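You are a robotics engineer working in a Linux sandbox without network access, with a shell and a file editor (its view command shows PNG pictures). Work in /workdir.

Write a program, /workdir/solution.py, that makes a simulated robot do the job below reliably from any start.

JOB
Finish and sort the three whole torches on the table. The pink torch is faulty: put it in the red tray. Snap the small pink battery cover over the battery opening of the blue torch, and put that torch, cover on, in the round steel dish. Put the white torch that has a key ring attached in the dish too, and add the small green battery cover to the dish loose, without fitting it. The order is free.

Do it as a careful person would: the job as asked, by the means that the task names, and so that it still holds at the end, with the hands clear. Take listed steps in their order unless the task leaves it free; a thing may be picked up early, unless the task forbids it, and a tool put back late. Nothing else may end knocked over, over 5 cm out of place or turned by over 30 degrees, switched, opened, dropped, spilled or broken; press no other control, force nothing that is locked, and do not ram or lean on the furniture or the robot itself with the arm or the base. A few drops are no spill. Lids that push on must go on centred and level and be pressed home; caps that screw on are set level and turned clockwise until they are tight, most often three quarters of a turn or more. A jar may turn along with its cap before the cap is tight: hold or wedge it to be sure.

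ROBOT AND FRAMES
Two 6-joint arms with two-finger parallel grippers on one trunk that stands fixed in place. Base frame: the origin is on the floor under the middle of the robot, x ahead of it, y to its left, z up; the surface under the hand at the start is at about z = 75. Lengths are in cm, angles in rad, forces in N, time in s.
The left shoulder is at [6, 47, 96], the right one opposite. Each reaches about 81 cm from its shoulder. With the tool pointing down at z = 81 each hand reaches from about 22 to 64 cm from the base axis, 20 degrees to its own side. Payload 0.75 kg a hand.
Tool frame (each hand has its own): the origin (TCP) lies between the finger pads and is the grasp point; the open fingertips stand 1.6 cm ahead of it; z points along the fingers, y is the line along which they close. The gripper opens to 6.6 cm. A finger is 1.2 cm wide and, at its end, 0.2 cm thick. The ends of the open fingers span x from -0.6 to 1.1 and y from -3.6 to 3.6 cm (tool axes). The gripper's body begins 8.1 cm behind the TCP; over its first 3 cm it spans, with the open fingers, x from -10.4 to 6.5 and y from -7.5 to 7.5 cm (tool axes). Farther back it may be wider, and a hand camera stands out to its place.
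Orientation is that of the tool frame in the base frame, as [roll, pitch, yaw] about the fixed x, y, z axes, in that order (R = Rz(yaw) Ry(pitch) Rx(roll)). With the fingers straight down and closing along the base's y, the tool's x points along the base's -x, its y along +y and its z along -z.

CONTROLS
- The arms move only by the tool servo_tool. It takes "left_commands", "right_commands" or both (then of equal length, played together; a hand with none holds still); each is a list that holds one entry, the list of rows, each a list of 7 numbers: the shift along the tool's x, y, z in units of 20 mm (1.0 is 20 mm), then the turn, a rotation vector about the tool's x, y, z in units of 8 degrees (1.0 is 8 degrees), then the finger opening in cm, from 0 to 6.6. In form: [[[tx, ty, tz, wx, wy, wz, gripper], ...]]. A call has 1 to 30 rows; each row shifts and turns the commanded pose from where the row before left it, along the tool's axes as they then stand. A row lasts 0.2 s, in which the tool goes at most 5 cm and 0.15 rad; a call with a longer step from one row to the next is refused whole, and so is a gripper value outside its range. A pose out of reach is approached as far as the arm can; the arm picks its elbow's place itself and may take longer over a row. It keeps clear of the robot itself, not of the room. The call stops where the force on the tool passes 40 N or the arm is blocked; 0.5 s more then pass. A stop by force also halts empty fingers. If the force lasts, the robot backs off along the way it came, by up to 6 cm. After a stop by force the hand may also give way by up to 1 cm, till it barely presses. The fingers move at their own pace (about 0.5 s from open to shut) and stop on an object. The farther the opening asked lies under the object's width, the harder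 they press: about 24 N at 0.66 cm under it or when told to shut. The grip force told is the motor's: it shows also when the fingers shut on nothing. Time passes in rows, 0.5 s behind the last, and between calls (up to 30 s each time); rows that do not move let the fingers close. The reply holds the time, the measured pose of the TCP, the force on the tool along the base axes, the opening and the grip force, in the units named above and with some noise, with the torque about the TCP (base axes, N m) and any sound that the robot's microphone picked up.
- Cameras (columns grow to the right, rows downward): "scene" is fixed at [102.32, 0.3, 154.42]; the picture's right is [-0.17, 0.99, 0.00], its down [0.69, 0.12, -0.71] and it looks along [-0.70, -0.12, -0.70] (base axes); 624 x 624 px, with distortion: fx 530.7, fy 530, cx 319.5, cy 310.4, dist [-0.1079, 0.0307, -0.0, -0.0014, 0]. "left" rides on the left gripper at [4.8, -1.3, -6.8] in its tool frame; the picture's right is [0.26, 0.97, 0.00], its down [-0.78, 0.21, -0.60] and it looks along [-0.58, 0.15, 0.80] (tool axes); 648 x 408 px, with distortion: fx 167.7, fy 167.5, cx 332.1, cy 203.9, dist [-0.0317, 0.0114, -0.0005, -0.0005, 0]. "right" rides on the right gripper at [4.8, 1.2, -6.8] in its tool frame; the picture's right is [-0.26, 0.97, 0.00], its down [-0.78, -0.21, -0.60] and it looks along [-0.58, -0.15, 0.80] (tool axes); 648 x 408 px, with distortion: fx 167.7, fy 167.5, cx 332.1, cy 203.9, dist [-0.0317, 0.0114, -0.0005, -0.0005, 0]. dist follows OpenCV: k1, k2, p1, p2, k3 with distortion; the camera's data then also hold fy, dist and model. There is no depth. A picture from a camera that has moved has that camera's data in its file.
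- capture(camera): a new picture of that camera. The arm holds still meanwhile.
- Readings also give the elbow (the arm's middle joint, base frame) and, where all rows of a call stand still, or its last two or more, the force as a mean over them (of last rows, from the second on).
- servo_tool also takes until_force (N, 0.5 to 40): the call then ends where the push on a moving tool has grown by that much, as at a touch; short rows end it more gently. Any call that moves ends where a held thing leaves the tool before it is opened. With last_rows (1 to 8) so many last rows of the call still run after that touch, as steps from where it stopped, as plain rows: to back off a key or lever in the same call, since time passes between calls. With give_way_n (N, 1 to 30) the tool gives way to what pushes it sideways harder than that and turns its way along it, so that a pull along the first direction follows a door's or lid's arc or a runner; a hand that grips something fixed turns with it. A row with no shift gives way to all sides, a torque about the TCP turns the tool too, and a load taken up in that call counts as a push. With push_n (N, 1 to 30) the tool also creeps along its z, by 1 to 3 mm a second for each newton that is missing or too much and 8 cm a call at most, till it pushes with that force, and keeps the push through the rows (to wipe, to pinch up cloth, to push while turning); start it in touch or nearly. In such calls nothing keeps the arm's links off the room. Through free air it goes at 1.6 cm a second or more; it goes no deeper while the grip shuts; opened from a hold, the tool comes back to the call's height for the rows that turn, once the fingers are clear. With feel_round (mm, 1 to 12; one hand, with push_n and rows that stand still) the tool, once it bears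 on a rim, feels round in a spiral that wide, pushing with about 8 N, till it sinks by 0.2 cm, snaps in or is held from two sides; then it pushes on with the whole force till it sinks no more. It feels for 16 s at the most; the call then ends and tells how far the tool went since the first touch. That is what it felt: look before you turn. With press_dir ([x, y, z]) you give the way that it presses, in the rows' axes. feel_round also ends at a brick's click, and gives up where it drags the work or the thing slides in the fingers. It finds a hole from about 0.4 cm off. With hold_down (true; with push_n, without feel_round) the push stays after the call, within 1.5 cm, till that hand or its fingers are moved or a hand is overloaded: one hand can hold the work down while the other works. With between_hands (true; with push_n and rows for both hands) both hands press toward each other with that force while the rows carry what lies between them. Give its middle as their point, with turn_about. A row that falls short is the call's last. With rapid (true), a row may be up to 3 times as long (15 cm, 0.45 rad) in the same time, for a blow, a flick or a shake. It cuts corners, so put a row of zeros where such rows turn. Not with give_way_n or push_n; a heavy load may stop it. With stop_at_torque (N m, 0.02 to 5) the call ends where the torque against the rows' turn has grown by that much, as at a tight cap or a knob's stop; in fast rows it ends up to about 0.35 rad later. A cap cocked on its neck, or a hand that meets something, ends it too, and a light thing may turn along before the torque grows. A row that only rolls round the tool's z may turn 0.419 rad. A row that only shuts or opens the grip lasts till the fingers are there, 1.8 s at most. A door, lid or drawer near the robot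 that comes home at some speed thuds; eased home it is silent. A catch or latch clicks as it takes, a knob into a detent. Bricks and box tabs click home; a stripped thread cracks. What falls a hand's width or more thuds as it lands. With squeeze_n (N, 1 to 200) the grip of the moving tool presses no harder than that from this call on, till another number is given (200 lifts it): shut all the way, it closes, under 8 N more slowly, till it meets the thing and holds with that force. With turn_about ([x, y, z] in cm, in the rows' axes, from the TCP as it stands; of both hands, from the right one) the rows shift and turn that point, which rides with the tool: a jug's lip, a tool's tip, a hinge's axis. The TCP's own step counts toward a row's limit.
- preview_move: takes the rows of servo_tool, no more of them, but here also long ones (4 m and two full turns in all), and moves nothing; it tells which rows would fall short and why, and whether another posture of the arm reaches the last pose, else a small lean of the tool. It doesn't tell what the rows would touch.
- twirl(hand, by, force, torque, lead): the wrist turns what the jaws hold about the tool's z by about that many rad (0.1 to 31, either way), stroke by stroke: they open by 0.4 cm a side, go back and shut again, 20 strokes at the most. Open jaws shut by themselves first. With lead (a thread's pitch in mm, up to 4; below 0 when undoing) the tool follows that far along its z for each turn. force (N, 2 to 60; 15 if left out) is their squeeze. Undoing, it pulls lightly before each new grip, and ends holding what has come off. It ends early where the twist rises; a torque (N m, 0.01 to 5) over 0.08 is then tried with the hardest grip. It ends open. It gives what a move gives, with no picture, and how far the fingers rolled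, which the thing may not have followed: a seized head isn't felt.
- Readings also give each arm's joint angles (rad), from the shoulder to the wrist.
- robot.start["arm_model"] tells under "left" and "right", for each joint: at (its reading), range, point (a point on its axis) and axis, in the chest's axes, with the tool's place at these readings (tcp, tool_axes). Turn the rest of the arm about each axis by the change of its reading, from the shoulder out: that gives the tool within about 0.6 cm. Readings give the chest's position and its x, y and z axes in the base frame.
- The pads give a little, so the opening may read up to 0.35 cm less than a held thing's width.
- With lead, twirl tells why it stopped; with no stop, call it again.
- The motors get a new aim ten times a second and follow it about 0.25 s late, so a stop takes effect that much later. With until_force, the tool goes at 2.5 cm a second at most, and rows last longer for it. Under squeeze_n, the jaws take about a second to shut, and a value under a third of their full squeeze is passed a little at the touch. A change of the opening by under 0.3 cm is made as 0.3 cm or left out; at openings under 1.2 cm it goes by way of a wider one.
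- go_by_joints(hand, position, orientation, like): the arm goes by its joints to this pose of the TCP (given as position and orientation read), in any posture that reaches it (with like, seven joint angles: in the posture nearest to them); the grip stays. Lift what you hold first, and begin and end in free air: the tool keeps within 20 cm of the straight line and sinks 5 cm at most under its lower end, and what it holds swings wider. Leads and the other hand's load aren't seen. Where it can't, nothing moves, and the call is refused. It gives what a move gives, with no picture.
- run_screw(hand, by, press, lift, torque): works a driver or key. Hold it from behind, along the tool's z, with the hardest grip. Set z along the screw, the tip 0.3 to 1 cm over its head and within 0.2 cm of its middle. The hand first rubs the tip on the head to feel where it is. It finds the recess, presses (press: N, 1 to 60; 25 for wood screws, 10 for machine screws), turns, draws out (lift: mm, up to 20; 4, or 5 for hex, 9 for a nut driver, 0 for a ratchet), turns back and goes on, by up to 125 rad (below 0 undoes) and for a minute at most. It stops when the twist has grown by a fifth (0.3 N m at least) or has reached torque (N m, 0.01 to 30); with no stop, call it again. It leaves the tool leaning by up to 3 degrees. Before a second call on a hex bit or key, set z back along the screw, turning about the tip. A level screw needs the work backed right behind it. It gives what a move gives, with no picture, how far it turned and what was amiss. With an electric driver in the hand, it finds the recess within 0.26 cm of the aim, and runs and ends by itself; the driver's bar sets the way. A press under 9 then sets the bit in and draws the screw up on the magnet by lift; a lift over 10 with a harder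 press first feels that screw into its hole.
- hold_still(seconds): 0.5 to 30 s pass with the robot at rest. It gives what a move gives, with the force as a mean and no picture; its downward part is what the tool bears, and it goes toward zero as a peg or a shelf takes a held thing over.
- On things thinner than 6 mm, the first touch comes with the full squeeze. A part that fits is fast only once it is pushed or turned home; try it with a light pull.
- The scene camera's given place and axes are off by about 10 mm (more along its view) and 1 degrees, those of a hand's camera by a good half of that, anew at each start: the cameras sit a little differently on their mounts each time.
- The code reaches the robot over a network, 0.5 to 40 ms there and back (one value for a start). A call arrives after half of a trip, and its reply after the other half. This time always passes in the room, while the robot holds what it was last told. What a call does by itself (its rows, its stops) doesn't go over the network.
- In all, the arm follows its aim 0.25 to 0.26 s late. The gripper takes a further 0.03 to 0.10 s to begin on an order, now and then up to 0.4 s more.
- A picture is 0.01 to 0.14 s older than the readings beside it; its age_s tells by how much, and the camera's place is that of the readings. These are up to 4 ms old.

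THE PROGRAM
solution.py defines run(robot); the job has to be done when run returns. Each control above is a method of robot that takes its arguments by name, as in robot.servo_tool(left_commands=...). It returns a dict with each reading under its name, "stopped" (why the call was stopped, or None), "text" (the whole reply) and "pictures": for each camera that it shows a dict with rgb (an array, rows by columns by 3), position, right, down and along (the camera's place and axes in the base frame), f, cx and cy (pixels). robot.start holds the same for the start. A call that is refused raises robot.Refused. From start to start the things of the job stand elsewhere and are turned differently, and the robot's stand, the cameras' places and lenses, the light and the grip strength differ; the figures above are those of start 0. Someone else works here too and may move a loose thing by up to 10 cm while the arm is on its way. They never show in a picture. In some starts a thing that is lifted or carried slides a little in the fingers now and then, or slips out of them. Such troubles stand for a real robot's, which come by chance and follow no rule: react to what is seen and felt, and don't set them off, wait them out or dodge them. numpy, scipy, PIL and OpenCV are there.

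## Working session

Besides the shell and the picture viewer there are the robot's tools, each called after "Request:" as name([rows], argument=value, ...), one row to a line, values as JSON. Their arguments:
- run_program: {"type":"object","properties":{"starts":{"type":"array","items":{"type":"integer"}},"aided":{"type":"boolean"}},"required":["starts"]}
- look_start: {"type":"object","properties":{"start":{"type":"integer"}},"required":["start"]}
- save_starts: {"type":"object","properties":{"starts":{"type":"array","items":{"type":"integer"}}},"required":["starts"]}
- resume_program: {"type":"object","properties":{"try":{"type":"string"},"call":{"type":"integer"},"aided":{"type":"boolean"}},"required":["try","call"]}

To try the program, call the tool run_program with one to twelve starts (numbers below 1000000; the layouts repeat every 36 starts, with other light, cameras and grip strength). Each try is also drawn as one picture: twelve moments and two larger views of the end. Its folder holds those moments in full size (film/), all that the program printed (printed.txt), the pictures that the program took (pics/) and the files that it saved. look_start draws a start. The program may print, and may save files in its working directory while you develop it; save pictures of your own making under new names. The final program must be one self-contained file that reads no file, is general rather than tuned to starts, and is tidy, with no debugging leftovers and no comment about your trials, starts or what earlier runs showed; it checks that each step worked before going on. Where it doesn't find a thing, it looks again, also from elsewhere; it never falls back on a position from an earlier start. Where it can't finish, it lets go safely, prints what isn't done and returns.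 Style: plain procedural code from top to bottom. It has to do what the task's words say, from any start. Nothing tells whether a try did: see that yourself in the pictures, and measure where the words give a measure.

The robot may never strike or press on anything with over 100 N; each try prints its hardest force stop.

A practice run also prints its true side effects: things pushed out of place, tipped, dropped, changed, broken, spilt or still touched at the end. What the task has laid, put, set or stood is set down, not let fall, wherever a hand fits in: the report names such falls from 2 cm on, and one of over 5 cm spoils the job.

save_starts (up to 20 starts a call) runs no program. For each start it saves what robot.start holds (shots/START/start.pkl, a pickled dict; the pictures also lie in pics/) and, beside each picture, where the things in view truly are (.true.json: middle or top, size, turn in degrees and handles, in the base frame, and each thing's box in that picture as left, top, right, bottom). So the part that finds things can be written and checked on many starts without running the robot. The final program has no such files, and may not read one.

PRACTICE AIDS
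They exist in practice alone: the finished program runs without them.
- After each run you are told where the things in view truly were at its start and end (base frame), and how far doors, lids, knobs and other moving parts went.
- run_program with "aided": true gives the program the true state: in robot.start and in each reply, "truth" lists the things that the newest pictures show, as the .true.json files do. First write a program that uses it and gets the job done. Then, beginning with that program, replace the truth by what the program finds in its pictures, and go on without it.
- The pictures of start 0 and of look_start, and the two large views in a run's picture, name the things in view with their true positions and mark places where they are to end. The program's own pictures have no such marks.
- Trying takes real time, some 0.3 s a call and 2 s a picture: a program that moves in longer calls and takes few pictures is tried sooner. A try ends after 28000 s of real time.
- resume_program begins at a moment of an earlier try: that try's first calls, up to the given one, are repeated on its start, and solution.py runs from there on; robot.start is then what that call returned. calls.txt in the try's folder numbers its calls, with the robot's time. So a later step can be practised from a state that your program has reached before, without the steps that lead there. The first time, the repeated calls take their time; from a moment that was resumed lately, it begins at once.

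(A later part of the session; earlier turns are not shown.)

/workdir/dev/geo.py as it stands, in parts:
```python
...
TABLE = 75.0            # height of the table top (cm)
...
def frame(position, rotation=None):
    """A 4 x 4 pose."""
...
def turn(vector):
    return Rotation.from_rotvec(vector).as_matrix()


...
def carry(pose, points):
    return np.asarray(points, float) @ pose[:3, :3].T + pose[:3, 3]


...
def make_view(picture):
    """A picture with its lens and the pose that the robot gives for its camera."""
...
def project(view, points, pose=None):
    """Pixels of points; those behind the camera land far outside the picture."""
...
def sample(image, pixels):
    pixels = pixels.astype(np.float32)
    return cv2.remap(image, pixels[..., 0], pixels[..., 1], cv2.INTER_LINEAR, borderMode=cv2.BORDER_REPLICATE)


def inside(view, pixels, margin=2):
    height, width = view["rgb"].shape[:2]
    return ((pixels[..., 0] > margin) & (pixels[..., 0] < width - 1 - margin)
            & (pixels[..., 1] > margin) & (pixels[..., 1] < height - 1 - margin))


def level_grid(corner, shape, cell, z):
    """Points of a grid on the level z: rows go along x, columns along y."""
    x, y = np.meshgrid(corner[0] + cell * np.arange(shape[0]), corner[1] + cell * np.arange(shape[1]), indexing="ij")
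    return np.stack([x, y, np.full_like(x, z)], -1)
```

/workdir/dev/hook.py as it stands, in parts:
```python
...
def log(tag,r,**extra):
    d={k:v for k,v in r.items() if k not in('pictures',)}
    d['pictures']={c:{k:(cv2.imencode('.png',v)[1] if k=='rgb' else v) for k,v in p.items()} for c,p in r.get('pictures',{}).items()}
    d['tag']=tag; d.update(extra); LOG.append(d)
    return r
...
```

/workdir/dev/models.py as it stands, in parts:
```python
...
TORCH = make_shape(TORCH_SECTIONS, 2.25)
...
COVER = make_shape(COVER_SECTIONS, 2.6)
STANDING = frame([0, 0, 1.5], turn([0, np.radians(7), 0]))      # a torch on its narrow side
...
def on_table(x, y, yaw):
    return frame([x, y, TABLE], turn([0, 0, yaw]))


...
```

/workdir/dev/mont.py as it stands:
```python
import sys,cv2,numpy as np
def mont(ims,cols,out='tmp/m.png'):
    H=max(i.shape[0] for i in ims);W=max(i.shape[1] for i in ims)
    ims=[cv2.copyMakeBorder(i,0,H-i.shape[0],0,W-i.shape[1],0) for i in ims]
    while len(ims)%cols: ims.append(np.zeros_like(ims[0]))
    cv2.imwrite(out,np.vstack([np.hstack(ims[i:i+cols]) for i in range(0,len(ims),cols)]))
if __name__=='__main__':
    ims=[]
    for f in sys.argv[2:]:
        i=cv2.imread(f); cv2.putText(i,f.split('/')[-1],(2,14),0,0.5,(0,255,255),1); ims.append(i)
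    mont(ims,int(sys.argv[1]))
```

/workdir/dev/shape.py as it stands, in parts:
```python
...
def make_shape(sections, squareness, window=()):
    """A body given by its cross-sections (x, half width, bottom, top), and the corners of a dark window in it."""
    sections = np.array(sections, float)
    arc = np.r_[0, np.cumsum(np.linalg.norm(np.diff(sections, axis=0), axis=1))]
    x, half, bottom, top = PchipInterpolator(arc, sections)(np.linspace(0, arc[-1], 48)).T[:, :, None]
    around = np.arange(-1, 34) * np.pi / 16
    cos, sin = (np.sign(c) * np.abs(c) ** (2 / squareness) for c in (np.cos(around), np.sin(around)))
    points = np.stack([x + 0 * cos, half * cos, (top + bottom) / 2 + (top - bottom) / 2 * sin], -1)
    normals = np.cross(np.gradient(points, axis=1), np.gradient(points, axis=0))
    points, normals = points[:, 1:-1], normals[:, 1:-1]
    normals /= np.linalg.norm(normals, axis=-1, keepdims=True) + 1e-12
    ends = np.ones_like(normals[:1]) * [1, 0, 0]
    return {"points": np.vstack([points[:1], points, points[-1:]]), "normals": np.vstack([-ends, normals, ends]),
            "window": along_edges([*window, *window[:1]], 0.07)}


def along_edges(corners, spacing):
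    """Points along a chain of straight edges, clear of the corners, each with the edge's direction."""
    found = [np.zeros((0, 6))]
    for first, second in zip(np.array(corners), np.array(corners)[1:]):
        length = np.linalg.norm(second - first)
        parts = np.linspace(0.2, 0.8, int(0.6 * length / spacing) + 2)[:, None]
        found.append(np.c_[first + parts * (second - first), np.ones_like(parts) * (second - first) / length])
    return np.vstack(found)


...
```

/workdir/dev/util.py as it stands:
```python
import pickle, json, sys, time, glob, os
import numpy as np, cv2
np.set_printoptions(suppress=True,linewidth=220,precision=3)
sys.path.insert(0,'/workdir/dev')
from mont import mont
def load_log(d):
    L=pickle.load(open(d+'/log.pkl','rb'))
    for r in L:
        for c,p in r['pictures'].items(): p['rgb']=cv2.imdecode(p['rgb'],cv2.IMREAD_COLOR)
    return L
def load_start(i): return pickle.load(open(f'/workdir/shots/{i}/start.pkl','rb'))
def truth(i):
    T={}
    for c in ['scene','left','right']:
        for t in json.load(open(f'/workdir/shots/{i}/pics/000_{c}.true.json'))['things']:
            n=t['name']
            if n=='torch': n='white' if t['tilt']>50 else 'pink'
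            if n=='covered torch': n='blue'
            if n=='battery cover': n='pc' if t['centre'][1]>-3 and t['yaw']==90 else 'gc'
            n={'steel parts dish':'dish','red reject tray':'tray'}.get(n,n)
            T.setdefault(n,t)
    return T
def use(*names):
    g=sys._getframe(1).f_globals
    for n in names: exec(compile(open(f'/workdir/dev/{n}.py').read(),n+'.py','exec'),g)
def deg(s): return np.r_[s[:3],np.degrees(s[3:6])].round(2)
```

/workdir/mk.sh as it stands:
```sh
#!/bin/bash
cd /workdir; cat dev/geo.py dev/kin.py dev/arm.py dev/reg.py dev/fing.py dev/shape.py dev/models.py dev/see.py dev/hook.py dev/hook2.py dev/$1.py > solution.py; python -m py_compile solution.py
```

View /workdir/tmp/m.png

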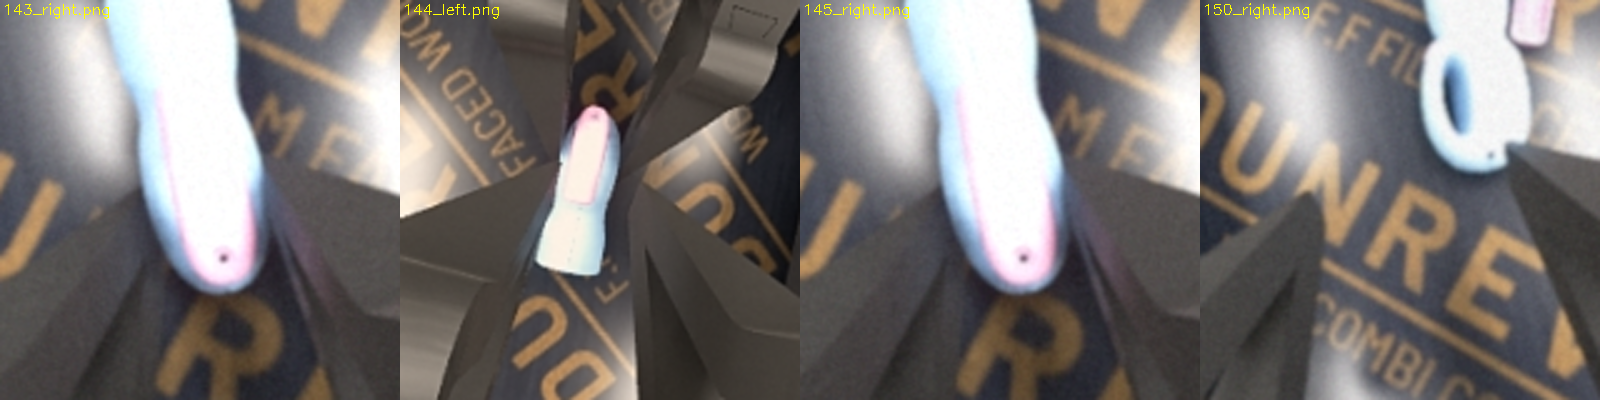

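Request:
save_starts(starts=[1000,1001,1002,1003,1004,1005,1006,1007,1008,1009,1010,1011,1012,1013,1014,1015,1016,1017,1018,1019])

```text
shots/1000: start.pkl, pics/000_scene.true.json, pics/000_right.true.json, pics/000_left.true.json
shots/1001: start.pkl, pics/000_scene.true.json, pics/000_right.true.json, pics/000_left.true.json
shots/1002: start.pkl, pics/000_scene.true.json, pics/000_right.true.json, pics/000_left.true.json
shots/1003: start.pkl, pics/000_scene.true.json, pics/000_right.true.json, pics/000_left.true.json
shots/1004: start.pkl, pics/000_scene.true.json, pics/000_right.true.json, pics/000_left.true.json
shots/1005: start.pkl, pics/000_scene.true.json, pics/000_right.true.json, pics/000_left.true.json
shots/1006: start.pkl, pics/000_scene.true.json, pics/000_right.true.json, pics/000_left.true.json
shots/1007: start.pkl, pics/000_scene.true.json, pics/000_right.true.json, pics/000_left.true.json
shots/1008: start.pkl, pics/000_scene.true.json, pics/000_right.true.json, pics/000_left.true.json
shots/1009: start.pkl, pics/000_scene.true.json, pics/000_right.true.json, pics/000_left.true.json
shots/1010: start.pkl, pics/000_scene.true.json, pics/000_right.true.json, pics/000_left.true.json
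shots/1011: start.pkl, pics/000_scene.true.json, pics/000_right.true.json, pics/000_left.true.json
shots/1012: start.pkl, pics/000_scene.true.json, pics/000_right.true.json, pics/000_left.true.json
shots/1013: start.pkl, pics/000_scene.true.json, pics/000_right.true.json, pics/000_left.true.json
shots/1014: start.pkl, pics/000_scene.true.json, pics/000_right.true.json, pics/000_left.true.json
shots/1015: start.pkl, pics/000_scene.true.json, pics/000_right.true.json, pics/000_left.true.json
shots/1016: start.pkl, pics/000_scene.true.json, pics/000_right.true.json, pics/000_left.true.json
shots/1017: start.pkl, pics/000_scene.true.json, pics/000_right.true.json, pics/000_left.true.json
shots/1018: start.pkl, pics/000_scene.true.json, pics/000_right.true.json, pics/000_left.true.json
shots/1019: start.pkl, pics/000_scene.true.json, pics/000_right.true.json, pics/000_left.true.json
```

```bash
cd /workdir; cat > tmp/c1.py <<'E'
import sys; sys.path.insert(0,'dev')
from util import *
use('geo')
ids=list(range(36))+list(range(1000,1020))
rows=[]
for i in ids[::4]:
    s=load_start(i); T=truth(i); v=make_view(s['pictures']['scene']); row=[]
    for n in('blue','pink','white','pc','gc','dish','tray'):
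        if n not in T: row.append(np.zeros((110,110,3),np.uint8)); continue
        b=T[n]['box']; c=project(v,np.array(T[n]['centre'])); w=45 if n in('dish','tray','white') else 27
        im=cv2.getRectSubPix(v['rgb'],(2*w,2*w),tuple(map(float,c))); row.append(cv2.resize(im,(110,110),interpolation=cv2.INTER_CUBIC)[...,::-1])
    rows.append(np.vstack(row))
cv2.imwrite('tmp/m.png',np.hstack(rows))
for i in range(36):
    T=truth(i); print(i,' '.join('%s(%.0f,%.0f,%.0f)'%(n[:2],*T[n]['centre'][:2],T[n]['yaw']) for n in('blue','pink','white','pc','gc','dish','tray') if n in T))
E
python tmp/c1.py
```

```text
0 bl(25,6,-31) pi(47,14,27) wh(65,-23,-69) pc(35,10,90) gc(22,-24,134) di(42,-13,-73) tr(26,23,152)
1 bl(26,-21,177) pi(44,-4,104) wh(65,-33,-69) pc(35,0,90) gc(33,-22,172) di(44,-28,110) tr(37,20,-25)
2 bl(32,1,34) pi(42,2,-125) wh(65,-23,-69) pc(35,10,90) gc(37,-26,-37) di(50,-18,13) tr(33,28,164)
3 bl(28,3,164) pi(53,15,-9) wh(70,-28,-69) pc(40,5,90) gc(44,-31,20) di(50,-14,-81) tr(38,29,147)
4 bl(29,-13,-148) pi(47,20,-119) wh(65,-23,-69) pc(35,10,90) gc(25,-21,85) di(49,-13,-7) tr(32,36,-26)
5 bl(26,-5,-99) pi(46,-6,-179) wh(60,-33,-69) pc(30,0,90) gc(25,-20,40) di(40,-20,26) tr(31,23,168)
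6 bl(27,1,-16) pi(42,-2,-31) wh(65,-33,-69) pc(35,0,90) gc(38,-18,-100) di(50,-25,79) tr(40,25,-28)
7 bl(26,-19,4) pi(40,-1,-109) wh(60,-28,-69) pc(30,5,90) gc(33,-28,-134) di(38,-17,-161) tr(26,26,-47)
8 bl(23,-1,20) pi(42,8,111) wh(60,-28,-69) pc(30,5,90) gc(30,-38,2) di(40,-10,71) tr(35,32,95)
9 bl(37,-17,109) pi(44,10,60) wh(65,-28,-69) pc(35,5,90) gc(27,-25,-110) di(50,-19,-76) tr(38,25,36)
10 bl(40,4,-76) pi(49,17,-113) wh(65,-23,-69) pc(35,10,90) gc(26,-8,-135) di(44,-8,-82) tr(28,13,-1)
11 bl(26,-10,-133) pi(47,3,-101) wh(70,-28,-69) pc(40,5,90) gc(32,-14,-76) di(49,-26,170) tr(42,31,85)
12 bl(42,-4,96) pi(54,12,139) wh(70,-28,-69) pc(40,5,90) gc(26,-19,7) di(48,-19,-158) tr(29,20,102)
13 bl(33,-16,-13) pi(42,-3,-134) wh(65,-33,-69) pc(35,0,90) gc(24,-31,-31) di(49,-15,-90) tr(39,28,-165)
14 bl(34,-16,40) pi(49,-4,-32) wh(65,-28,-69) pc(35,5,90) gc(24,-27,141) di(47,-22,10) tr(31,27,80)
15 bl(31,5,97) pi(42,2,109) wh(65,-33,-69) pc(35,0,90) gc(24,-23,97) di(44,-29,-176) tr(32,19,23)
16 bl(29,-7,-95) pi(47,18,156) wh(65,-23,-69) pc(35,10,90) gc(28,-16,111) di(50,-19,115) tr(29,30,-144)
17 bl(37,-14,164) pi(50,-1,118) wh(70,-28,-69) pc(40,5,90) gc(30,-27,56) di(54,-17,-73) tr(41,33,-79)
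18 bl(24,-11,133) pi(45,-0,-176) wh(60,-28,-69) pc(30,5,90) gc(28,-39,177) di(46,-21,-115) tr(33,17,-111)
19 bl(30,0,-176) pi(50,20,142) wh(70,-18,-69) pc(40,15,90) gc(30,-26,31) di(48,0,76) tr(32,26,-125)
20 bl(28,9,-117) pi(47,9,-85) wh(65,-23,-69) pc(35,10,90) gc(23,-12,-124) di(46,-7,-40) tr(37,23,153)
21 bl(33,-0,-17) pi(44,5,-120) wh(65,-23,-69) pc(35,10,90) gc(25,-10,-69) di(51,-16,170) tr(37,29,-38)
22 bl(36,-5,169) pi(47,-4,25) wh(65,-33,-69) pc(35,0,90) gc(39,-31,-151) di(47,-18,-147) tr(41,12,-148)
23 bl(28,-0,-85) pi(49,-1,-50) wh(65,-28,-69) pc(35,5,90) gc(33,-30,88) di(45,-22,106) tr(35,32,141)
24 bl(32,14,-159) pi(45,-4,-79) wh(60,-23,-69) pc(30,10,90) gc(25,-8,147) di(40,-19,114) tr(27,33,-19)
25 bl(35,-8,-167) pi(45,1,-107) wh(60,-28,-69) pc(30,5,90) gc(33,-24,2) di(46,-24,53) tr(35,28,-124)
26 bl(28,2,34) pi(53,3,104) wh(70,-28,-69) pc(40,5,90) gc(31,-19,-162) di(53,-13,108) tr(36,26,-19)
27 bl(28,-8,-154) pi(54,-7,109) wh(70,-28,-69) pc(40,5,90) gc(31,-24,174) di(55,-27,-119) tr(38,31,-6)
28 bl(27,-12,-134) pi(43,10,-87) wh(65,-28,-69) pc(35,5,90) gc(33,-23,-170) di(47,-9,-86) tr(32,28,59)
29 bl(22,-18,171) pi(40,4,139) wh(60,-33,-69) pc(30,0,90) gc(31,-17,5) di(48,-27,-108) tr(31,28,166)
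30 bl(22,-3,-102) pi(48,2,-122) wh(65,-23,-69) pc(35,10,90) gc(39,-32,-164) di(44,-18,82) tr(38,38,19)
31 bl(21,-11,-27) pi(40,-6,-86) wh(60,-33,-69) pc(30,0,90) gc(26,-41,28) di(43,-30,155) tr(32,15,7)
32 bl(24,-16,-108) pi(44,5,70) wh(65,-33,-69) pc(35,0,90) gc(30,-39,-106) di(44,-21,179) tr(28,4,-174)
33 bl(26,-1,85) pi(46,-4,47) wh(60,-28,-69) pc(30,5,90) gc(28,-16,165) di(44,-20,112) tr(32,24,54)
34 bl(30,-5,18) pi(50,-2,-87) wh(70,-28,-69) pc(40,5,90) gc(35,-14,51) di(52,-18,-110) tr(27,15,179)
35 bl(27,3,49) pi(42,2,-162) wh(65,-23,-69) pc(35,10,90) gc(30,-32,134) di(46,-22,113) tr(31,26,105)
```

View /workdir/tmp/m.png

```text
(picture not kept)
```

```bash
cd /workdir; cat > tmp/c2.py <<'E'
import sys; sys.path.insert(0,'dev')
from util import *
use('geo')
ids=list(range(36))+list(range(1000,1020))
def pix(v,t,top=0.25):
    b=t['box']; p=v['rgb'][max(b[1],0):b[3]+1,max(b[0],0):b[2]+1].reshape(-1,3).astype(float)
    if not len(p): return np.zeros(3)
    s=p.sum(1); return np.median(p[s>=np.quantile(s,1-top)],0)
for i in ids[::2]:
    s=load_start(i); T=truth(i); v=make_view(s['pictures']['scene'])
    g=level_grid((22,-45),(120,200),0.35,75); px=project(v,g); ok=inside(v,px); c=sample(v['rgb'],px)[ok].astype(float)
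    d=c[:,0]-c[:,2]; ground=np.median(c[d<np.quantile(d,0.5)],0); pr=np.median(c[(d>np.quantile(d,0.88))&(d<np.quantile(d,0.96))],0)
    print(i,'gr',ground.astype(int),'pr',pr.astype(int),*[n[:2]+str(pix(v,T[n]).astype(int)) for n in('white','blue','pink','pc','gc','tray','index card','lower shell') if n in T])
E
python tmp/c2.py
```

```text
0 gr [62 62 69] pr [131 112  86] wh[254 254 248] bl[208 241 251] pi[255 238 245] pc[255 237 251] gc[141 231 172] tr[243 100  87] in[255 255 254] lo[255 254 238]
2 gr [54 56 66] pr [116 101  80] wh[237 243 245] bl[189 223 246] pi[239 212 232] pc[240 209 238] gc[133 223 172] tr[224 102  95] lo[239 240 217]
4 gr [67 67 72] pr [128 110  92] wh[255 255 253] bl[198 230 250] pi[255 226 240] pc[255 227 247] gc[145 228 171] tr[243 103  91] lo[255 245 207]
6 gr [60 60 66] pr [132 115  84] wh[254 254 252] bl[204 235 254] pi[255 225 239] pc[255 226 247] gc[163 248 191] tr[240  99  86] lo[252 237 196]
8 gr [72 70 76] pr [136 115  89] wh[255 255 255] bl[217 245 255] pi[255 233 248] pc[255 230 252] gc[160 254 189] tr[254 117 104] lo[255 251 209]
10 gr [62 64 72] pr [139 122  89] wh[254 255 254] bl[227 254 255] pi[255 245 255] pc[255 208 238] gc[149 246 186] tr[249 100  86] lo[255 254 224]
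12 gr [64 58 59] pr [142 117  85] wh[253 236 219] bl[225 233 226] pi[255 218 216] pc[255 223 223] gc[143 211 146] tr[249 106  89]
14 gr [58 62 69] pr [119 109  87] wh[244 255 255] bl[201 242 255] pi[242 218 237] pc[244 222 248] gc[139 221 171] tr[224  98  86] lo[241 246 217]
16 gr [60 61 66] pr [115 101  81] wh[230 231 228] bl[183 212 228] pi[230 203 216] pc[232 198 221] gc[131 207 158] tr[212  85  75] lo[221 213 179]
18 gr [67 66 70] pr [144 117  83] wh[255 255 252] bl[214 248 255] pi[255 226 237] pc[255 223 243] gc[144 240 170] tr[248 108  94] lo[255 249 203]
20 gr [55 56 62] pr [124 109  77] wh[244 247 241] bl[205 236 250] pi[249 219 230] pc[252 213 233] gc[135 225 163] tr[237 108  95] lo[234 225 182]
22 gr [61 61 66] pr [136 113  81] wh[248 245 240] bl[202 230 248] pi[252 216 231] pc[254 217 239] gc[148 226 173] tr[239 113 103] lo[245 234 196]
24 gr [53 53 59] pr [118 102  78] wh[242 239 237] bl[198 225 240] pi[242 213 225] pc[245 208 231] gc[141 219 165] tr[228  85  72] lo[241 237 213]
26 gr [63 62 71] pr [130 110  93] wh[255 255 253] bl[210 237 255] pi[255 236 252] pc[255 234 255] gc[155 238 189] tr[250 121 114]
28 gr [59 61 68] pr [127 109  87] wh[249 249 245] bl[214 243 251] pi[255 231 241] pc[255 232 248] gc[153 242 186] tr[252 123 111] lo[254 248 213]
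30 gr [64 65 70] pr [124 110  91] wh[252 252 250] bl[179 217 241] pi[252 219 234] pc[254 223 244] gc[161 238 186] tr[242 110  98] lo[249 241 205]
32 gr [55 58 67] pr [129 110  78] wh[254 255 254] bl[198 239 255] pi[255 230 247] pc[252 197 228] gc[133 227 166] tr[231  99  88] lo[255 255 234]
34 gr [52 55 63] pr [126 105  81] wh[243 249 250] bl[198 235 255] pi[246 222 237] pc[249 221 245] gc[141 233 175] tr[222  90  78] lo[245 250 231]
1000 gr [55 57 63] pr [121 104  82] wh[253 254 250] bl[203 237 253] pi[252 220 232] pc[255 222 242] gc[131 220 159] tr[236 110  97] lo[245 238 196]
1002 gr [52 55 65] pr [111  99  81] wh[234 242 245] bl[185 222 244] pi[233 216 234] pc[235 216 240] gc[136 229 178] tr[221 103  95] lo[228 227 196]
1004 gr [66 69 77] pr [133 119  88] wh[254 255 254] bl[215 255 255] pi[255 253 255] pc[255 207 240] gc[141 242 180] tr[241 115 107] lo[255 255 230]
1006 gr [54 59 70] pr [122 105  87] wh[236 250 253] bl[201 243 255] pi[244 220 245] pc[251 231 255] gc[147 245 192] tr[211 106 100] lo[239 243 212]
1008 gr [56 59 67] pr [119 103  82] wh[245 251 251] bl[191 227 248] pi[246 224 240] pc[248 220 244] gc[125 212 159] tr[222  94  85] in[244 250 253] lo[248 251 231]
1010 gr [56 56 63] pr [119 101  80] wh[250 251 249] bl[203 232 248] pi[248 216 229] pc[250 215 238] gc[144 238 177] tr[229  98  86] lo[236 227 191]
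1012 gr [56 57 63] pr [125 107  84] wh[246 243 238] bl[200 232 245] pi[255 231 241] pc[255 228 244] gc[136 217 160] tr[247 103  90] lo[254 250 226]
1014 gr [63 63 69] pr [133 118  89] wh[255 253 251] bl[216 243 255] pi[255 223 238] pc[255 226 249] gc[156 239 185] tr[240  99  87] lo[255 248 217]
1016 gr [76 77 84] pr [133 122  97] wh[255 255 255] bl[218 253 255] pi[255 240 254] pc[255 235 255] gc[152 232 178] tr[250 120 110]
1018 gr [68 67 74] pr [141 117  87] wh[255 255 254] bl[215 246 255] pi[255 234 244] pc[248 185 211] gc[155 246 186] tr[245 107  94] lo[255 247 210]
```

```bash
cd /workdir; cat > dev/col.py <<'E'


# ---------------------------------------------------------------- colours

GROUND = np.array([56, 57, 63.0])           # the table's dark ground in neutral light
HUES = [("white", 240, 241, 239), ("blue", 198, 228, 246), ("blue", 140, 180, 215), ("pink", 245, 211, 228),
        ("pink", 215, 160, 185), ("pink", 150, 90, 112), ("green", 140, 224, 166), ("green", 80, 165, 105),
        ("red", 232, 100, 88), ("red", 175, 50, 42), ("other", 240, 230, 192), ("other", 125, 105, 80),
        ("other", 100, 130, 205), ("other", 100, 170, 50), ("other", 100, 160, 160)]


def colour_cast(view):
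    """The tint of the picture, from the darker half of the table's ground."""
    pixels = project(view, level_grid((20, -45), (100, 180), 0.5, TABLE))
    seen = sample(cv2.blur(view["rgb"].astype(np.float32), (3, 3)), pixels)[inside(view, pixels)]
    if len(seen) < 100:
        return np.ones(3)
    coolness = (seen[:, 2] - seen[:, 0]) / (seen.sum(1) + 30)
    low, high = np.quantile(coolness, [0.7, 0.92])
    cast = np.median(seen[(coolness >= low) & (coolness <= high)], axis=0) / GROUND
    return cast / cast.mean()


def colour_masks(view):
    """For each colour, how light the picture is where it has that colour; "burnt" is too bright to tell."""
    if "masks" not in view:
        rgb = cv2.GaussianBlur(view["rgb"].astype(np.float32), (0, 0), 0.6) + 1
        cast, misses = colour_cast(view), []
        for _, *hue in HUES:
            hue = np.float32(hue * cast)
            expected = np.minimum(rgb[..., hue.argmin(), None] * (hue / hue.min()), 255)
            miss = np.log(expected / rgb)
            misses.append(miss.std(-1))
        misses[0] -= 0.004
        names = np.array([hue[0] for hue in HUES])[np.argmin(misses, axis=0)]
        light = np.clip((rgb.max(-1) - 95) / 70, 0, 1)
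        view["masks"] = {name: light * (names == name) for name in ("white", "blue", "pink", "green", "red", "other")}
        view["masks"]["burnt"] = view["masks"]["white"] * (rgb.max(-1) > 245)
    return view["masks"]
E
cat > tmp/c3.py <<'E'
import sys; sys.path.insert(0,'dev')
from util import *
use('geo','col')
def paint(v):
    m=colour_masks(v); o=np.zeros(v['rgb'].shape,np.float32)
    for n,c in dict(white=(200,200,200),blue=(255,80,0),pink=(255,0,255),green=(0,255,0),red=(0,0,255),other=(0,90,90),burnt=(55,55,55)).items(): o+=m[n][...,None]*c
    return o.clip(0,255).astype(np.uint8)
ims=[]
for i in (12,1006,1004):
    v=make_view(load_start(i)['pictures']['scene']); print(colour_cast(v)); ims+= [np.hstack([v['rgb'][...,::-1],paint(v)])[200:]]
hv=[]
for run,k in(('020',-1),('018',9),('018',22)):
    L=load_log(glob.glob('runs/'+run+'*')[0]); p=[list(r['pictures'].values())[0] for r in L if r['tag']=='capture'][k]; v=make_view(p); print(colour_cast(v))
    hv.append(cv2.copyMakeBorder(np.hstack([v['rgb'][:,150:500,::-1],paint(v)[:,150:500]]),8,8,0,0,0))
cv2.imwrite('tmp/m.png',np.hstack([np.vstack(ims),np.vstack(hv)]))
E
python tmp/c3.py
```

```text
[1.091 0.989 0.921]
[0.923 1.004 1.073]
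[0.961 1.006 1.033]
[0.99 0.99 1.02]
[1.029 1.007 0.964]
[0.982 0.992 1.026]
```

View /workdir/tmp/m.png

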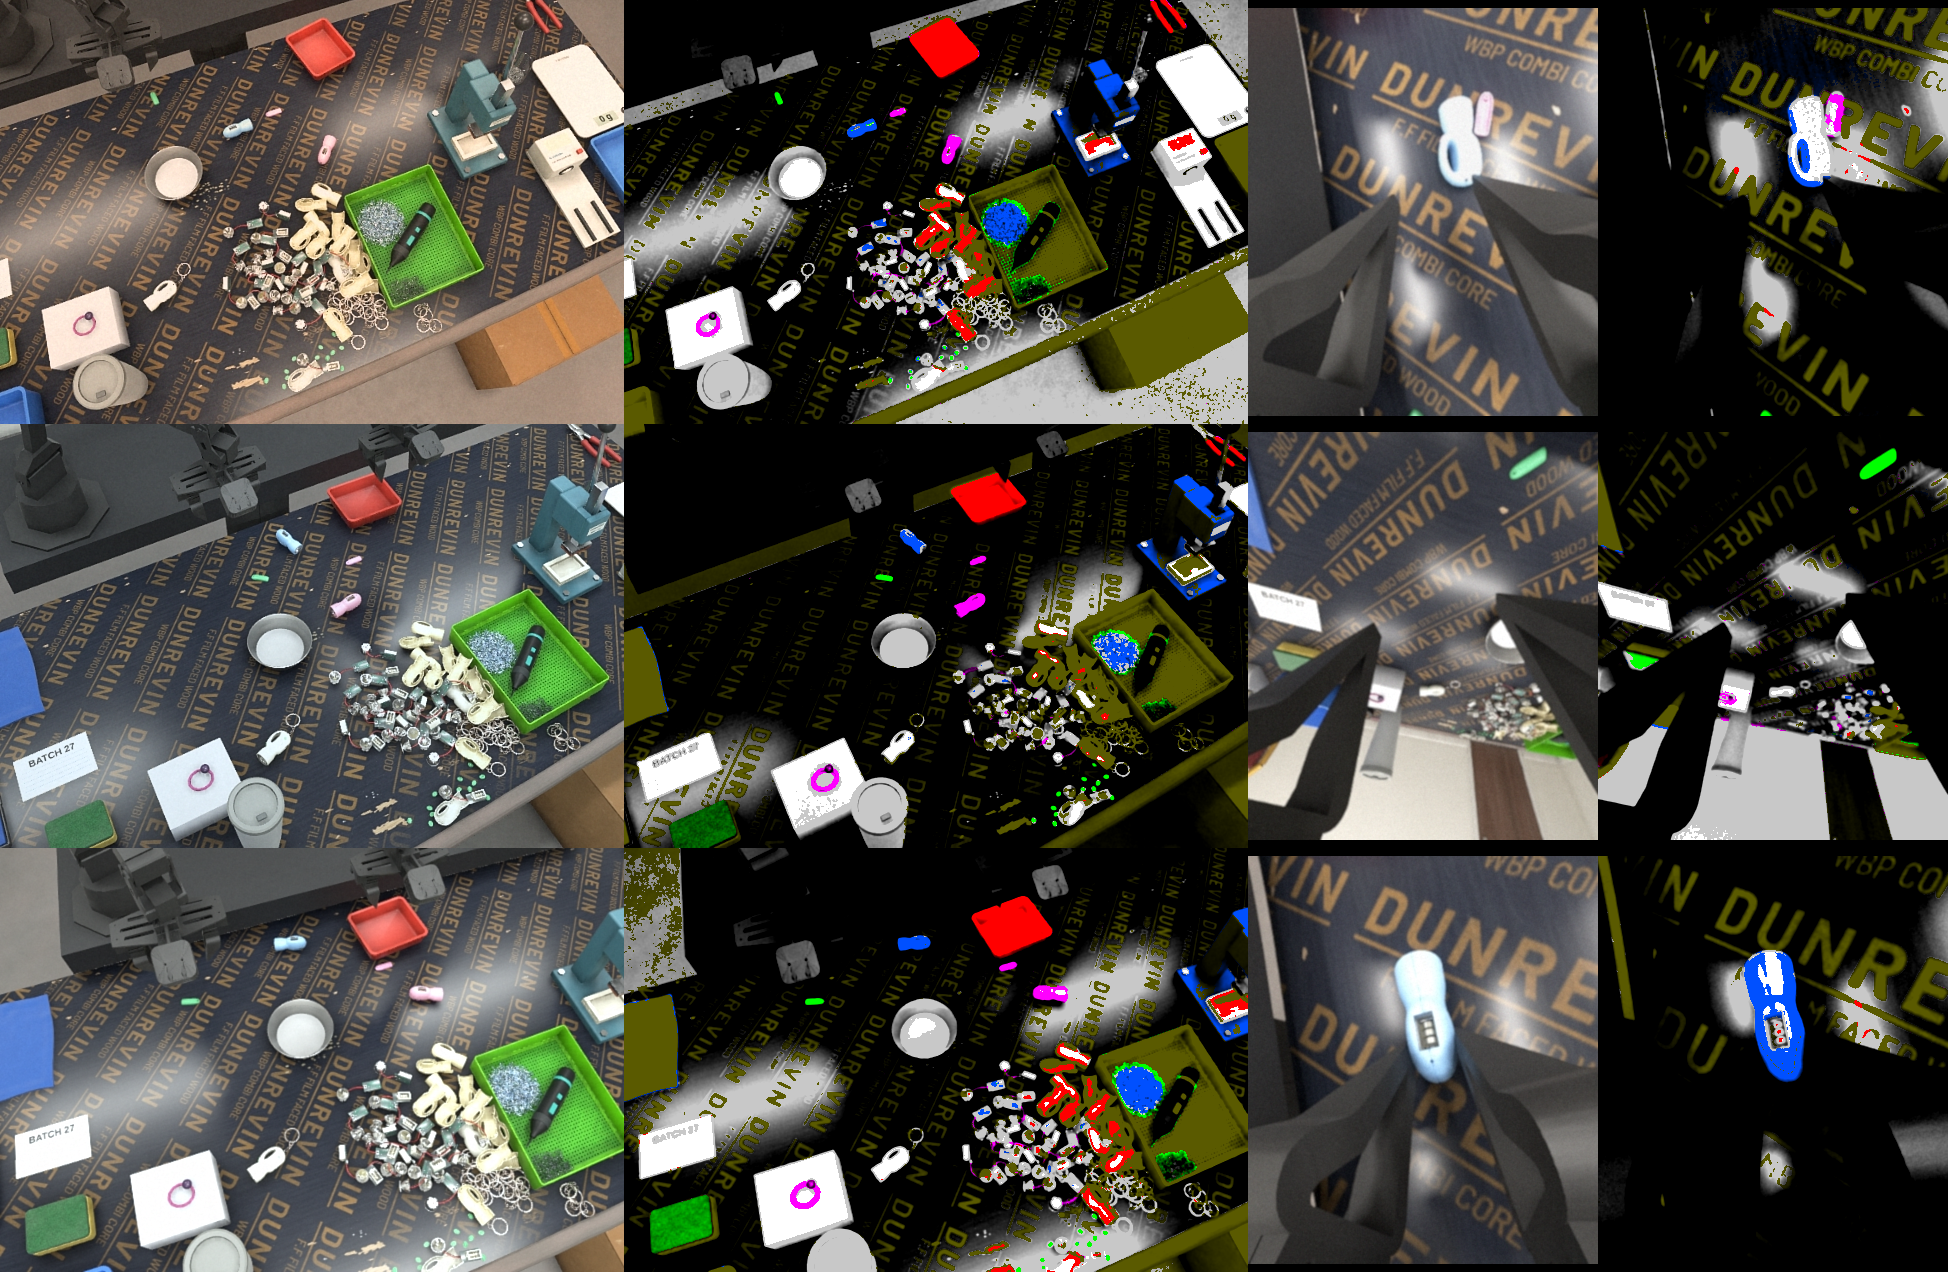

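```bash
cd /workdir; python - <<'E'
s=open('dev/col.py').read()
s=s.replace('''            expected = np.minimum(rgb[..., hue.argmin(), None] * (hue / hue.min()), 255)
            miss = np.log(expected / rgb)
            misses.append(miss.std(-1))
''','''            expected = rgb[..., hue.argmin(), None] * (hue / hue.min())
            misses.append(np.log(np.minimum(expected, 255) / rgb).std(-1) + (expected[..., hue.argmax()] > 380))
''').replace("light = np.clip((rgb.max(-1) - 95) / 70, 0, 1)","light = np.clip((rgb.max(-1) - 85) / 170, 0, 1)")
open('dev/col.py','w').write(s)

s=open('dev/shape.py').read()
a=s.index('    return {"points": np.vstack([points[:1]'); b=s.index('def along_edges')
s=s[:a]+'''    return {"points": np.vstack([points[:1], points, points[-1:]]), "normals": np.vstack([-ends, normals, ends]),
            "window": along_edges([*window, *window[:1]], 0.07),
            "parts": [(1.0, points[np.r_[first:min(first + 6, 47):2, min(first + 6, 47)], ::2].reshape(-1, 3))
                      for first in range(0, 47, 6)]}


def make_vessel(rim, floor, wall_shade):
    """An open vessel given by the corners of its rim and of its floor, anticlockwise from above."""
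    return {"points": np.zeros((0, 0, 3)), "normals": np.zeros((0, 0, 3)), "window": along_edges([*rim, rim[0]], 0.4),
            "parts": [(wall_shade, np.array(rim)), (1.0, np.array(floor))]}


'''+s[b:]
open('dev/shape.py','w').write(s)
E
cat > dev/find.py <<'E'


# ---------------------------------------------------------------- finding things

def silhouette(shape, pose, eye, level, cell, half):
    """How a shape looks from the eye, drawn on a level in a grid of that cell size round the shape's origin."""
    image = np.zeros((2 * half + 1,) * 2, np.uint8)
    for shade, points in shape["parts"]:
        outward = carry(pose, points) - eye
        flat = (eye + outward * ((level - eye[2]) / outward[:, 2:]))[:, :2] - pose[:2, 3]
        hull = cv2.convexHull(np.int32((flat[:, ::-1] / cell + half) * 16))
        cv2.fillConvexPoly(image, hull, int(255 * shade), cv2.LINE_8, 4)
    return image.astype(np.float32) / 255


def search(view, thing, middle, reach):
    """The best match for the thing's silhouette and colour within reach (cm) of a place: its score and pose."""
    masks, colour, cell = colour_masks(view), thing["colour"], thing["cell"]
    level, half = TABLE + thing["level"], int(0.5 * thing["length"] / cell) + 10
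    count = np.int32(np.multiply(reach, [1, 1]) / cell) + half
    grid = level_grid(np.array(middle[:2]) - count * cell, 2 * count + 1, cell, level)
    pixels = project(view, grid)
    seen = np.float32(inside(view, pixels))
    own = sample(masks[colour], pixels) * seen
    image = own if colour in ("white", "red") else own + sample(masks["burnt"], pixels) * seen
    spot = (int(thing["length"] / 2 / cell),) * 2
    tinted = cv2.blur(own, spot) > 0.2 * cv2.blur(image, spot)
    best = (0.0, None)
    for rest in thing["rests"]:
        for yaw in thing["yaws"]:
            pose = on_table(*middle[:2], yaw) @ rest
            drawn = silhouette(thing["shape"], pose, view["pose"][:3, 3], level, cell, half)
            near = cv2.dilate(np.float32(drawn > 0), cv2.getStructuringElement(cv2.MORPH_ELLIPSE, (9, 9)))
            near /= near.sum()
            drawn -= (drawn * near).sum()
            mean, square, product = (cv2.filter2D(source, -1, kernel) for source, kernel in
                                     ((image, near), (image ** 2, near), (image, drawn * near)))
            score = tinted * product / np.sqrt((np.maximum(square - mean ** 2, 0) + 0.01) * (drawn ** 2 * near).sum())
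            score = score[half:-half, half:-half]
            if score.max() > best[0]:
                i, j = np.unravel_index(score.argmax(), score.shape)
                best = (float(score.max()), on_table(*grid[half + i, half + j, :2], yaw) @ rest)
    return best
E
cat >> dev/models.py <<'E'


def circle(radius, z):
    return [(radius * np.cos(angle), radius * np.sin(angle), z) for angle in np.arange(36) * np.pi / 18]


def oblong(length, width, z):
    return [(x * length / 2, y * width / 2, z) for x, y in ((1, 1), (-1, 1), (-1, -1), (1, -1))]


DISH = make_vessel(circle(5.95, 3.3), circle(4.3, 0.1), 0.4)
TRAY = make_vessel(oblong(11, 13, 3.5), oblong(9, 11, 0), 1.0)
LYING = [frame([0, 0, 1.2], turn([roll, 0, 0])) for roll in (1.7, -1.7)]
ALL_ROUND = np.radians(np.arange(0, 360, 15))


def make_things():
    torch = {"shape": TORCH, "rests": [STANDING, *LYING], "yaws": ALL_ROUND, "length": 6.3, "level": 1.4, "cell": 0.22}
    cover = {"shape": COVER, "rests": [np.eye(4)], "yaws": ALL_ROUND[:12], "length": 3.6, "level": 0.2, "cell": 0.16}
    vessel = {"rests": [np.eye(4)], "level": 3.3, "cell": 0.3}
    return {"pink torch": dict(torch, colour="pink"), "blue torch": dict(torch, colour="blue"),
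            "white torch": dict(torch, colour="white"),
            "pink cover": dict(cover, colour="pink"), "green cover": dict(cover, colour="green"),
            "dish": dict(vessel, shape=DISH, colour="white", yaws=[0], length=13),
            "tray": dict(vessel, shape=TRAY, colour="red", yaws=ALL_ROUND[:12], length=17)}
E
cat > tmp/c4.py <<'E'
import sys; sys.path.insert(0,'dev')
from util import *
use('geo','reg','fing','shape','models','col','find')
N={'pink torch':'pink','blue torch':'blue','white torch':'white','pink cover':'pc','green cover':'gc','dish':'dish','tray':'tray'}
ids=(list(range(36))+list(range(1000,1020)))[int(sys.argv[1])::int(sys.argv[2])]
for i in ids:
    s=load_start(i); T=truth(i); v=make_view(s['pictures']['scene']); t0=time.time(); o=''
    for n,th in make_things().items():
        sc,p=search(v,th,(46,-3),(29,47))
        if N[n] not in T or p is None: o+=' %s -'%N[n]; continue
        e=np.linalg.norm(p[:2,3]-T[N[n]]['centre'][:2]); dy=(np.degrees(np.arctan2(p[1,0],p[0,0]))-T[N[n]]['yaw']+180)%360-180
        o+=' %s %.2f%s'%(N[n],sc,'' if e<4.5 else ' BAD(%.0f,%.0f)'%tuple(p[:2,3]))+(' %4.0f%s'%(dy,'s' if p[2,2]>.7 else 'l') if 'torch' in n else '')
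    print(i,o,'%.1fs'%(time.time()-t0),flush=True)
E
(python tmp/c4.py 0 2 > tmp/a.txt & python tmp/c4.py 1 2 > tmp/b.txt; wait); cat tmp/a.txt tmp/b.txt
```

```text
0  pink 0.81    3s blue 0.81    1s white 0.58 BAD(37,-14)  174s pc 0.88 gc 0.83 dish 0.89 tray 0.82 6.1s
2  pink 0.84    5s blue 0.78   -4s white 0.80   -6s pc 0.88 gc 0.82 dish 0.90 tray 0.82 6.1s
4  pink 0.86   -1s blue 0.82   -2s white 0.84   -6s pc 0.86 gc 0.81 dish 0.87 tray 0.75 6.1s
6  pink 0.76 -179s blue 0.73 -179s white 0.63 -171s pc 0.88 gc 0.85 dish 0.75 tray 0.73 6.2s
8  pink 0.84   -6s blue 0.83   -5s white 0.76    9l pc 0.87 gc 0.87 dish 0.89 tray 0.86 6.1s
10  pink 0.83    8l blue 0.77    1s white 0.67   -6l pc 0.89 gc 0.86 dish 0.74 tray 0.82 6.0s
12  pink 0.81   -4s blue 0.76  174s white 0.81   -6s pc 0.85 gc 0.79 dish 0.90 tray 0.82 6.2s
14  pink 0.83    2l blue 0.67 -175s white 0.82   -6s pc 0.87 gc 0.82 dish 0.87 tray 0.80 6.2s
16  pink 0.72   -6l blue 0.81    5s white 0.80   -6l pc 0.86 gc 0.80 dish 0.74 tray 0.70 6.6s
18  pink 0.87   -4s blue 0.79    2s white 0.77    9l pc 0.84 gc 0.82 dish 0.91 tray 0.78 6.4s
20  pink 0.79   10l blue 0.86   12l white 0.69    9l pc 0.87 gc 0.82 dish 0.71 tray 0.78 6.5s
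22  pink 0.81 -175s blue 0.79   -4s white 0.79   -6s pc 0.85 gc 0.83 dish 0.86 tray 0.80 6.6s
24  pink 0.82    4l blue 0.79   -6s white 0.80   -6s pc 0.86 gc 0.83 dish 0.78 tray 0.80 6.3s
26  pink 0.74 -179s blue 0.70   -4s white 0.78 -171s pc 0.87 gc 0.83 dish 0.81 tray 0.74 6.5s
28  pink 0.82   -3s blue 0.80   -1s white 0.60 BAD(47,-9)  174s pc 0.88 gc 0.83 dish 0.79 tray 0.82 6.3s
30  pink 0.88    2s blue 0.84   -3s white 0.77    9l pc 0.85 gc 0.85 dish 0.90 tray 0.79 6.3s
32  pink 0.82    5s blue 0.84    3s white 0.71   -6s pc 0.88 gc 0.83 dish 0.89 tray 0.74 6.2s
34  pink 0.75   12l blue 0.70  177s white 0.66   -6l pc 0.86 gc 0.81 dish 0.86 tray 0.80 6.2s
1000  pink 0.82   -3s blue 0.80   -1s white 0.61 BAD(62,-38)  -21l pc 0.89 gc 0.79 dish 0.82 tray 0.81 6.4s
1002  pink 0.77    2l blue 0.82   12l white 0.66 BAD(64,-34)   69l pc 0.86 gc 0.81 dish 0.71 tray 0.76 6.4s
1004  pink 0.88    5s blue 0.87    3s white 0.77   -6l pc 0.88 gc 0.84 dish 0.90 tray 0.77 6.2s
1006  pink 0.77   -3s blue 0.70   -3s white 0.69  174s pc 0.87 gc 0.82 dish 0.88 tray 0.79 6.3s
1008  pink 0.83    3s blue 0.81    1s white 0.83   -6s pc 0.88 gc 0.83 dish 0.90 tray 0.80 6.4s
1010  pink 0.83    5l blue 0.81   -4l white 0.65    9l pc 0.88 gc 0.79 dish 0.86 tray 0.78 6.6s
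1012  pink 0.84   -1s blue 0.87   -2s white 0.73   -6s pc 0.90 gc 0.80 dish 0.85 tray 0.82 6.5s
1014  pink 0.83    1s blue 0.72    1s white 0.67   -6s pc 0.88 gc 0.83 dish 0.87 tray 0.81 6.6s
1016  pink 0.85   -6l blue 0.74 -170s white 0.81    9l pc 0.88 gc 0.81 dish 0.91 tray 0.81 6.5s
1018  pink 0.83   -7s blue 0.77    1s white 0.78    9l pc 0.87 gc 0.85 dish 0.88 tray 0.86 6.3s
1  pink 0.86    1s blue 0.67    3l white 0.64 BAD(70,-42)   69l pc 0.89 gc 0.82 dish 0.63 tray 0.76 6.1s
3  pink 0.84   -6l blue 0.83    1s white 0.77    9l pc 0.87 gc 0.83 dish 0.91 tray 0.80 6.2s
5  pink 0.84   -1s blue 0.81 -171s white 0.67    9l pc 0.89 gc 0.83 dish 0.76 tray 0.81 6.2s
7  pink 0.82    4l blue 0.72   -4s white 0.70    9l pc 0.87 gc 0.85 dish 0.86 tray 0.80 6.2s
9  pink 0.82    0s blue 0.78   -4l white 0.64   -6l pc 0.87 gc 0.81 dish 0.87 tray 0.79 6.2s
11  pink 0.82   -4s blue 0.83   -2s white 0.70   -6l pc 0.87 gc 0.83 dish 0.72 tray 0.72 6.2s
13  pink 0.86   -1s blue 0.68   -2s white 0.76   -6l pc 0.89 gc 0.82 dish 0.87 tray 0.88 6.2s
15  pink 0.81   -4s blue 0.79   -7l white 0.76   -6s pc 0.86 gc 0.79 dish 0.83 tray 0.66 6.2s
17  pink 0.85    2s blue 0.85    1s white 0.58 BAD(66,-50)  -21l pc 0.88 gc 0.82 dish 0.90 tray 0.78 6.5s
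19  pink 0.75   -7l blue 0.76   -4l white 0.74    9l pc 0.89 gc 0.83 dish 0.83 tray 0.69 6.5s
21  pink 0.85    0s blue 0.72    2s white 0.76   -6s pc 0.89 gc 0.85 dish 0.89 tray 0.77 6.5s
23  pink 0.86    5l blue 0.80   -5s white 0.84   -6s pc 0.88 gc 0.85 dish 0.85 tray 0.83 6.4s
25  pink 0.84    2s blue 0.83    2s white 0.66    9l pc 0.90 gc 0.82 dish 0.88 tray 0.81 6.4s
27  pink 0.80   -4s blue 0.78    4l white 0.65 BAD(68,-36) -111l pc 0.89 gc 0.84 dish 0.75 tray 0.68 6.6s
29  pink 0.82   -4l blue 0.79   -6l white 0.64 BAD(42,-32)    9s pc 0.87 gc 0.83 dish 0.79 tray 0.65 6.4s
31  pink 0.80   -4s blue 0.75 -168s white 0.72   -6l pc 0.86 gc 0.83 dish 0.71 tray 0.79 6.4s
33  pink 0.87   -2s blue 0.84    5s white 0.75    9l pc 0.87 gc 0.84 dish 0.90 tray 0.81 6.2s
35  pink 0.84   -3s blue 0.76  176s white 0.85   -6s pc 0.87 gc 0.83 dish 0.86 tray 0.81 6.2s
1001  pink 0.81   -4s blue 0.65 BAD(63,13)    9l white 0.62 BAD(65,-42)  159l pc 0.87 gc 0.80 dish 0.76 tray 0.72 6.3s
1003  pink 0.87   -4s blue 0.81   -3s white 0.76   -6s pc 0.87 gc 0.85 dish 0.80 tray 0.78 6.4s
1005  pink 0.75   -2s blue 0.73  170s white 0.82 -171s pc 0.79 gc 0.84 dish 0.74 tray 0.70 6.2s
1007  pink 0.80   -3s blue 0.82   -4s white 0.74    9l pc 0.88 gc 0.83 dish 0.90 tray 0.80 6.2s
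1009  pink 0.76    1l blue 0.75 -177s white 0.85    9s pc 0.87 gc 0.83 dish 0.88 tray 0.77 6.3s
1011  pink 0.73    9l blue 0.76  -14l white 0.79 -171s pc 0.87 gc 0.82 dish 0.71 tray 0.71 6.4s
1013  pink 0.89   -1s blue 0.85    9l white 0.64    9l pc 0.89 gc 0.84 dish 0.87 tray 0.77 6.5s
1015  pink 0.85    4s blue 0.80 BAD(22,-21)   -4s white 0.75   -6s pc 0.87 gc 0.86 dish 0.89 tray 0.79 6.6s
1017  pink 0.79  165s blue 0.79  161l white 0.70   -6l pc 0.87 gc 0.82 dish 0.71 tray 0.67 6.5s
1019  pink 0.85   -4s blue 0.86   -2s white 0.75    9l pc 0.89 gc 0.86 dish 0.71 tray 0.76 6.5s
```

```bash
cd /workdir; cat > tmp/c5.py <<'E'
import sys; sys.path.insert(0,'dev')
from util import *
use('geo','col')
exec(open('tmp/c3.py').read().split("use('geo','col')")[1].split('ims=[]')[0])
rows=[]
for i,n in [(k,'white') for k in(0,28,1000,1002,1,17,27,29,1001)]+[(1001,'blue')]:
    v=make_view(load_start(i)['pictures']['scene']); b=truth(i)[n]['box']; c=((b[0]+b[2])/2,(b[1]+b[3])/2)
    rows.append(np.vstack([cv2.resize(cv2.getRectSubPix(np.ascontiguousarray(im),(80,80),c),(160,160),interpolation=cv2.INTER_NEAREST) for im in(v['rgb'][...,::-1],paint(v))]))
    print(v['rgb'][int(c[1])+3,int(c[0])-8],colour_cast(v))
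cv2.imwrite('tmp/m.png',np.hstack(rows))
E
python tmp/c5.py
```

```text
[255 255 250] [0.998 1.002 0.999]
[241 239 233] [0.988 0.995 1.016]
[233 234 223] [0.987 1.004 1.009]
[235 243 250] [0.943 0.995 1.062]
[250 251 241] [0.985 1.007 1.008]
[255 255 251] [0.987 1.007 1.006]
[255 251 246] [1.017 0.99  0.993]
[255 252 238] [1.042 0.984 0.974]
[224 218 207] [1.005 0.988 1.007]
[60 72 83] [1.005 0.988 1.007]
```

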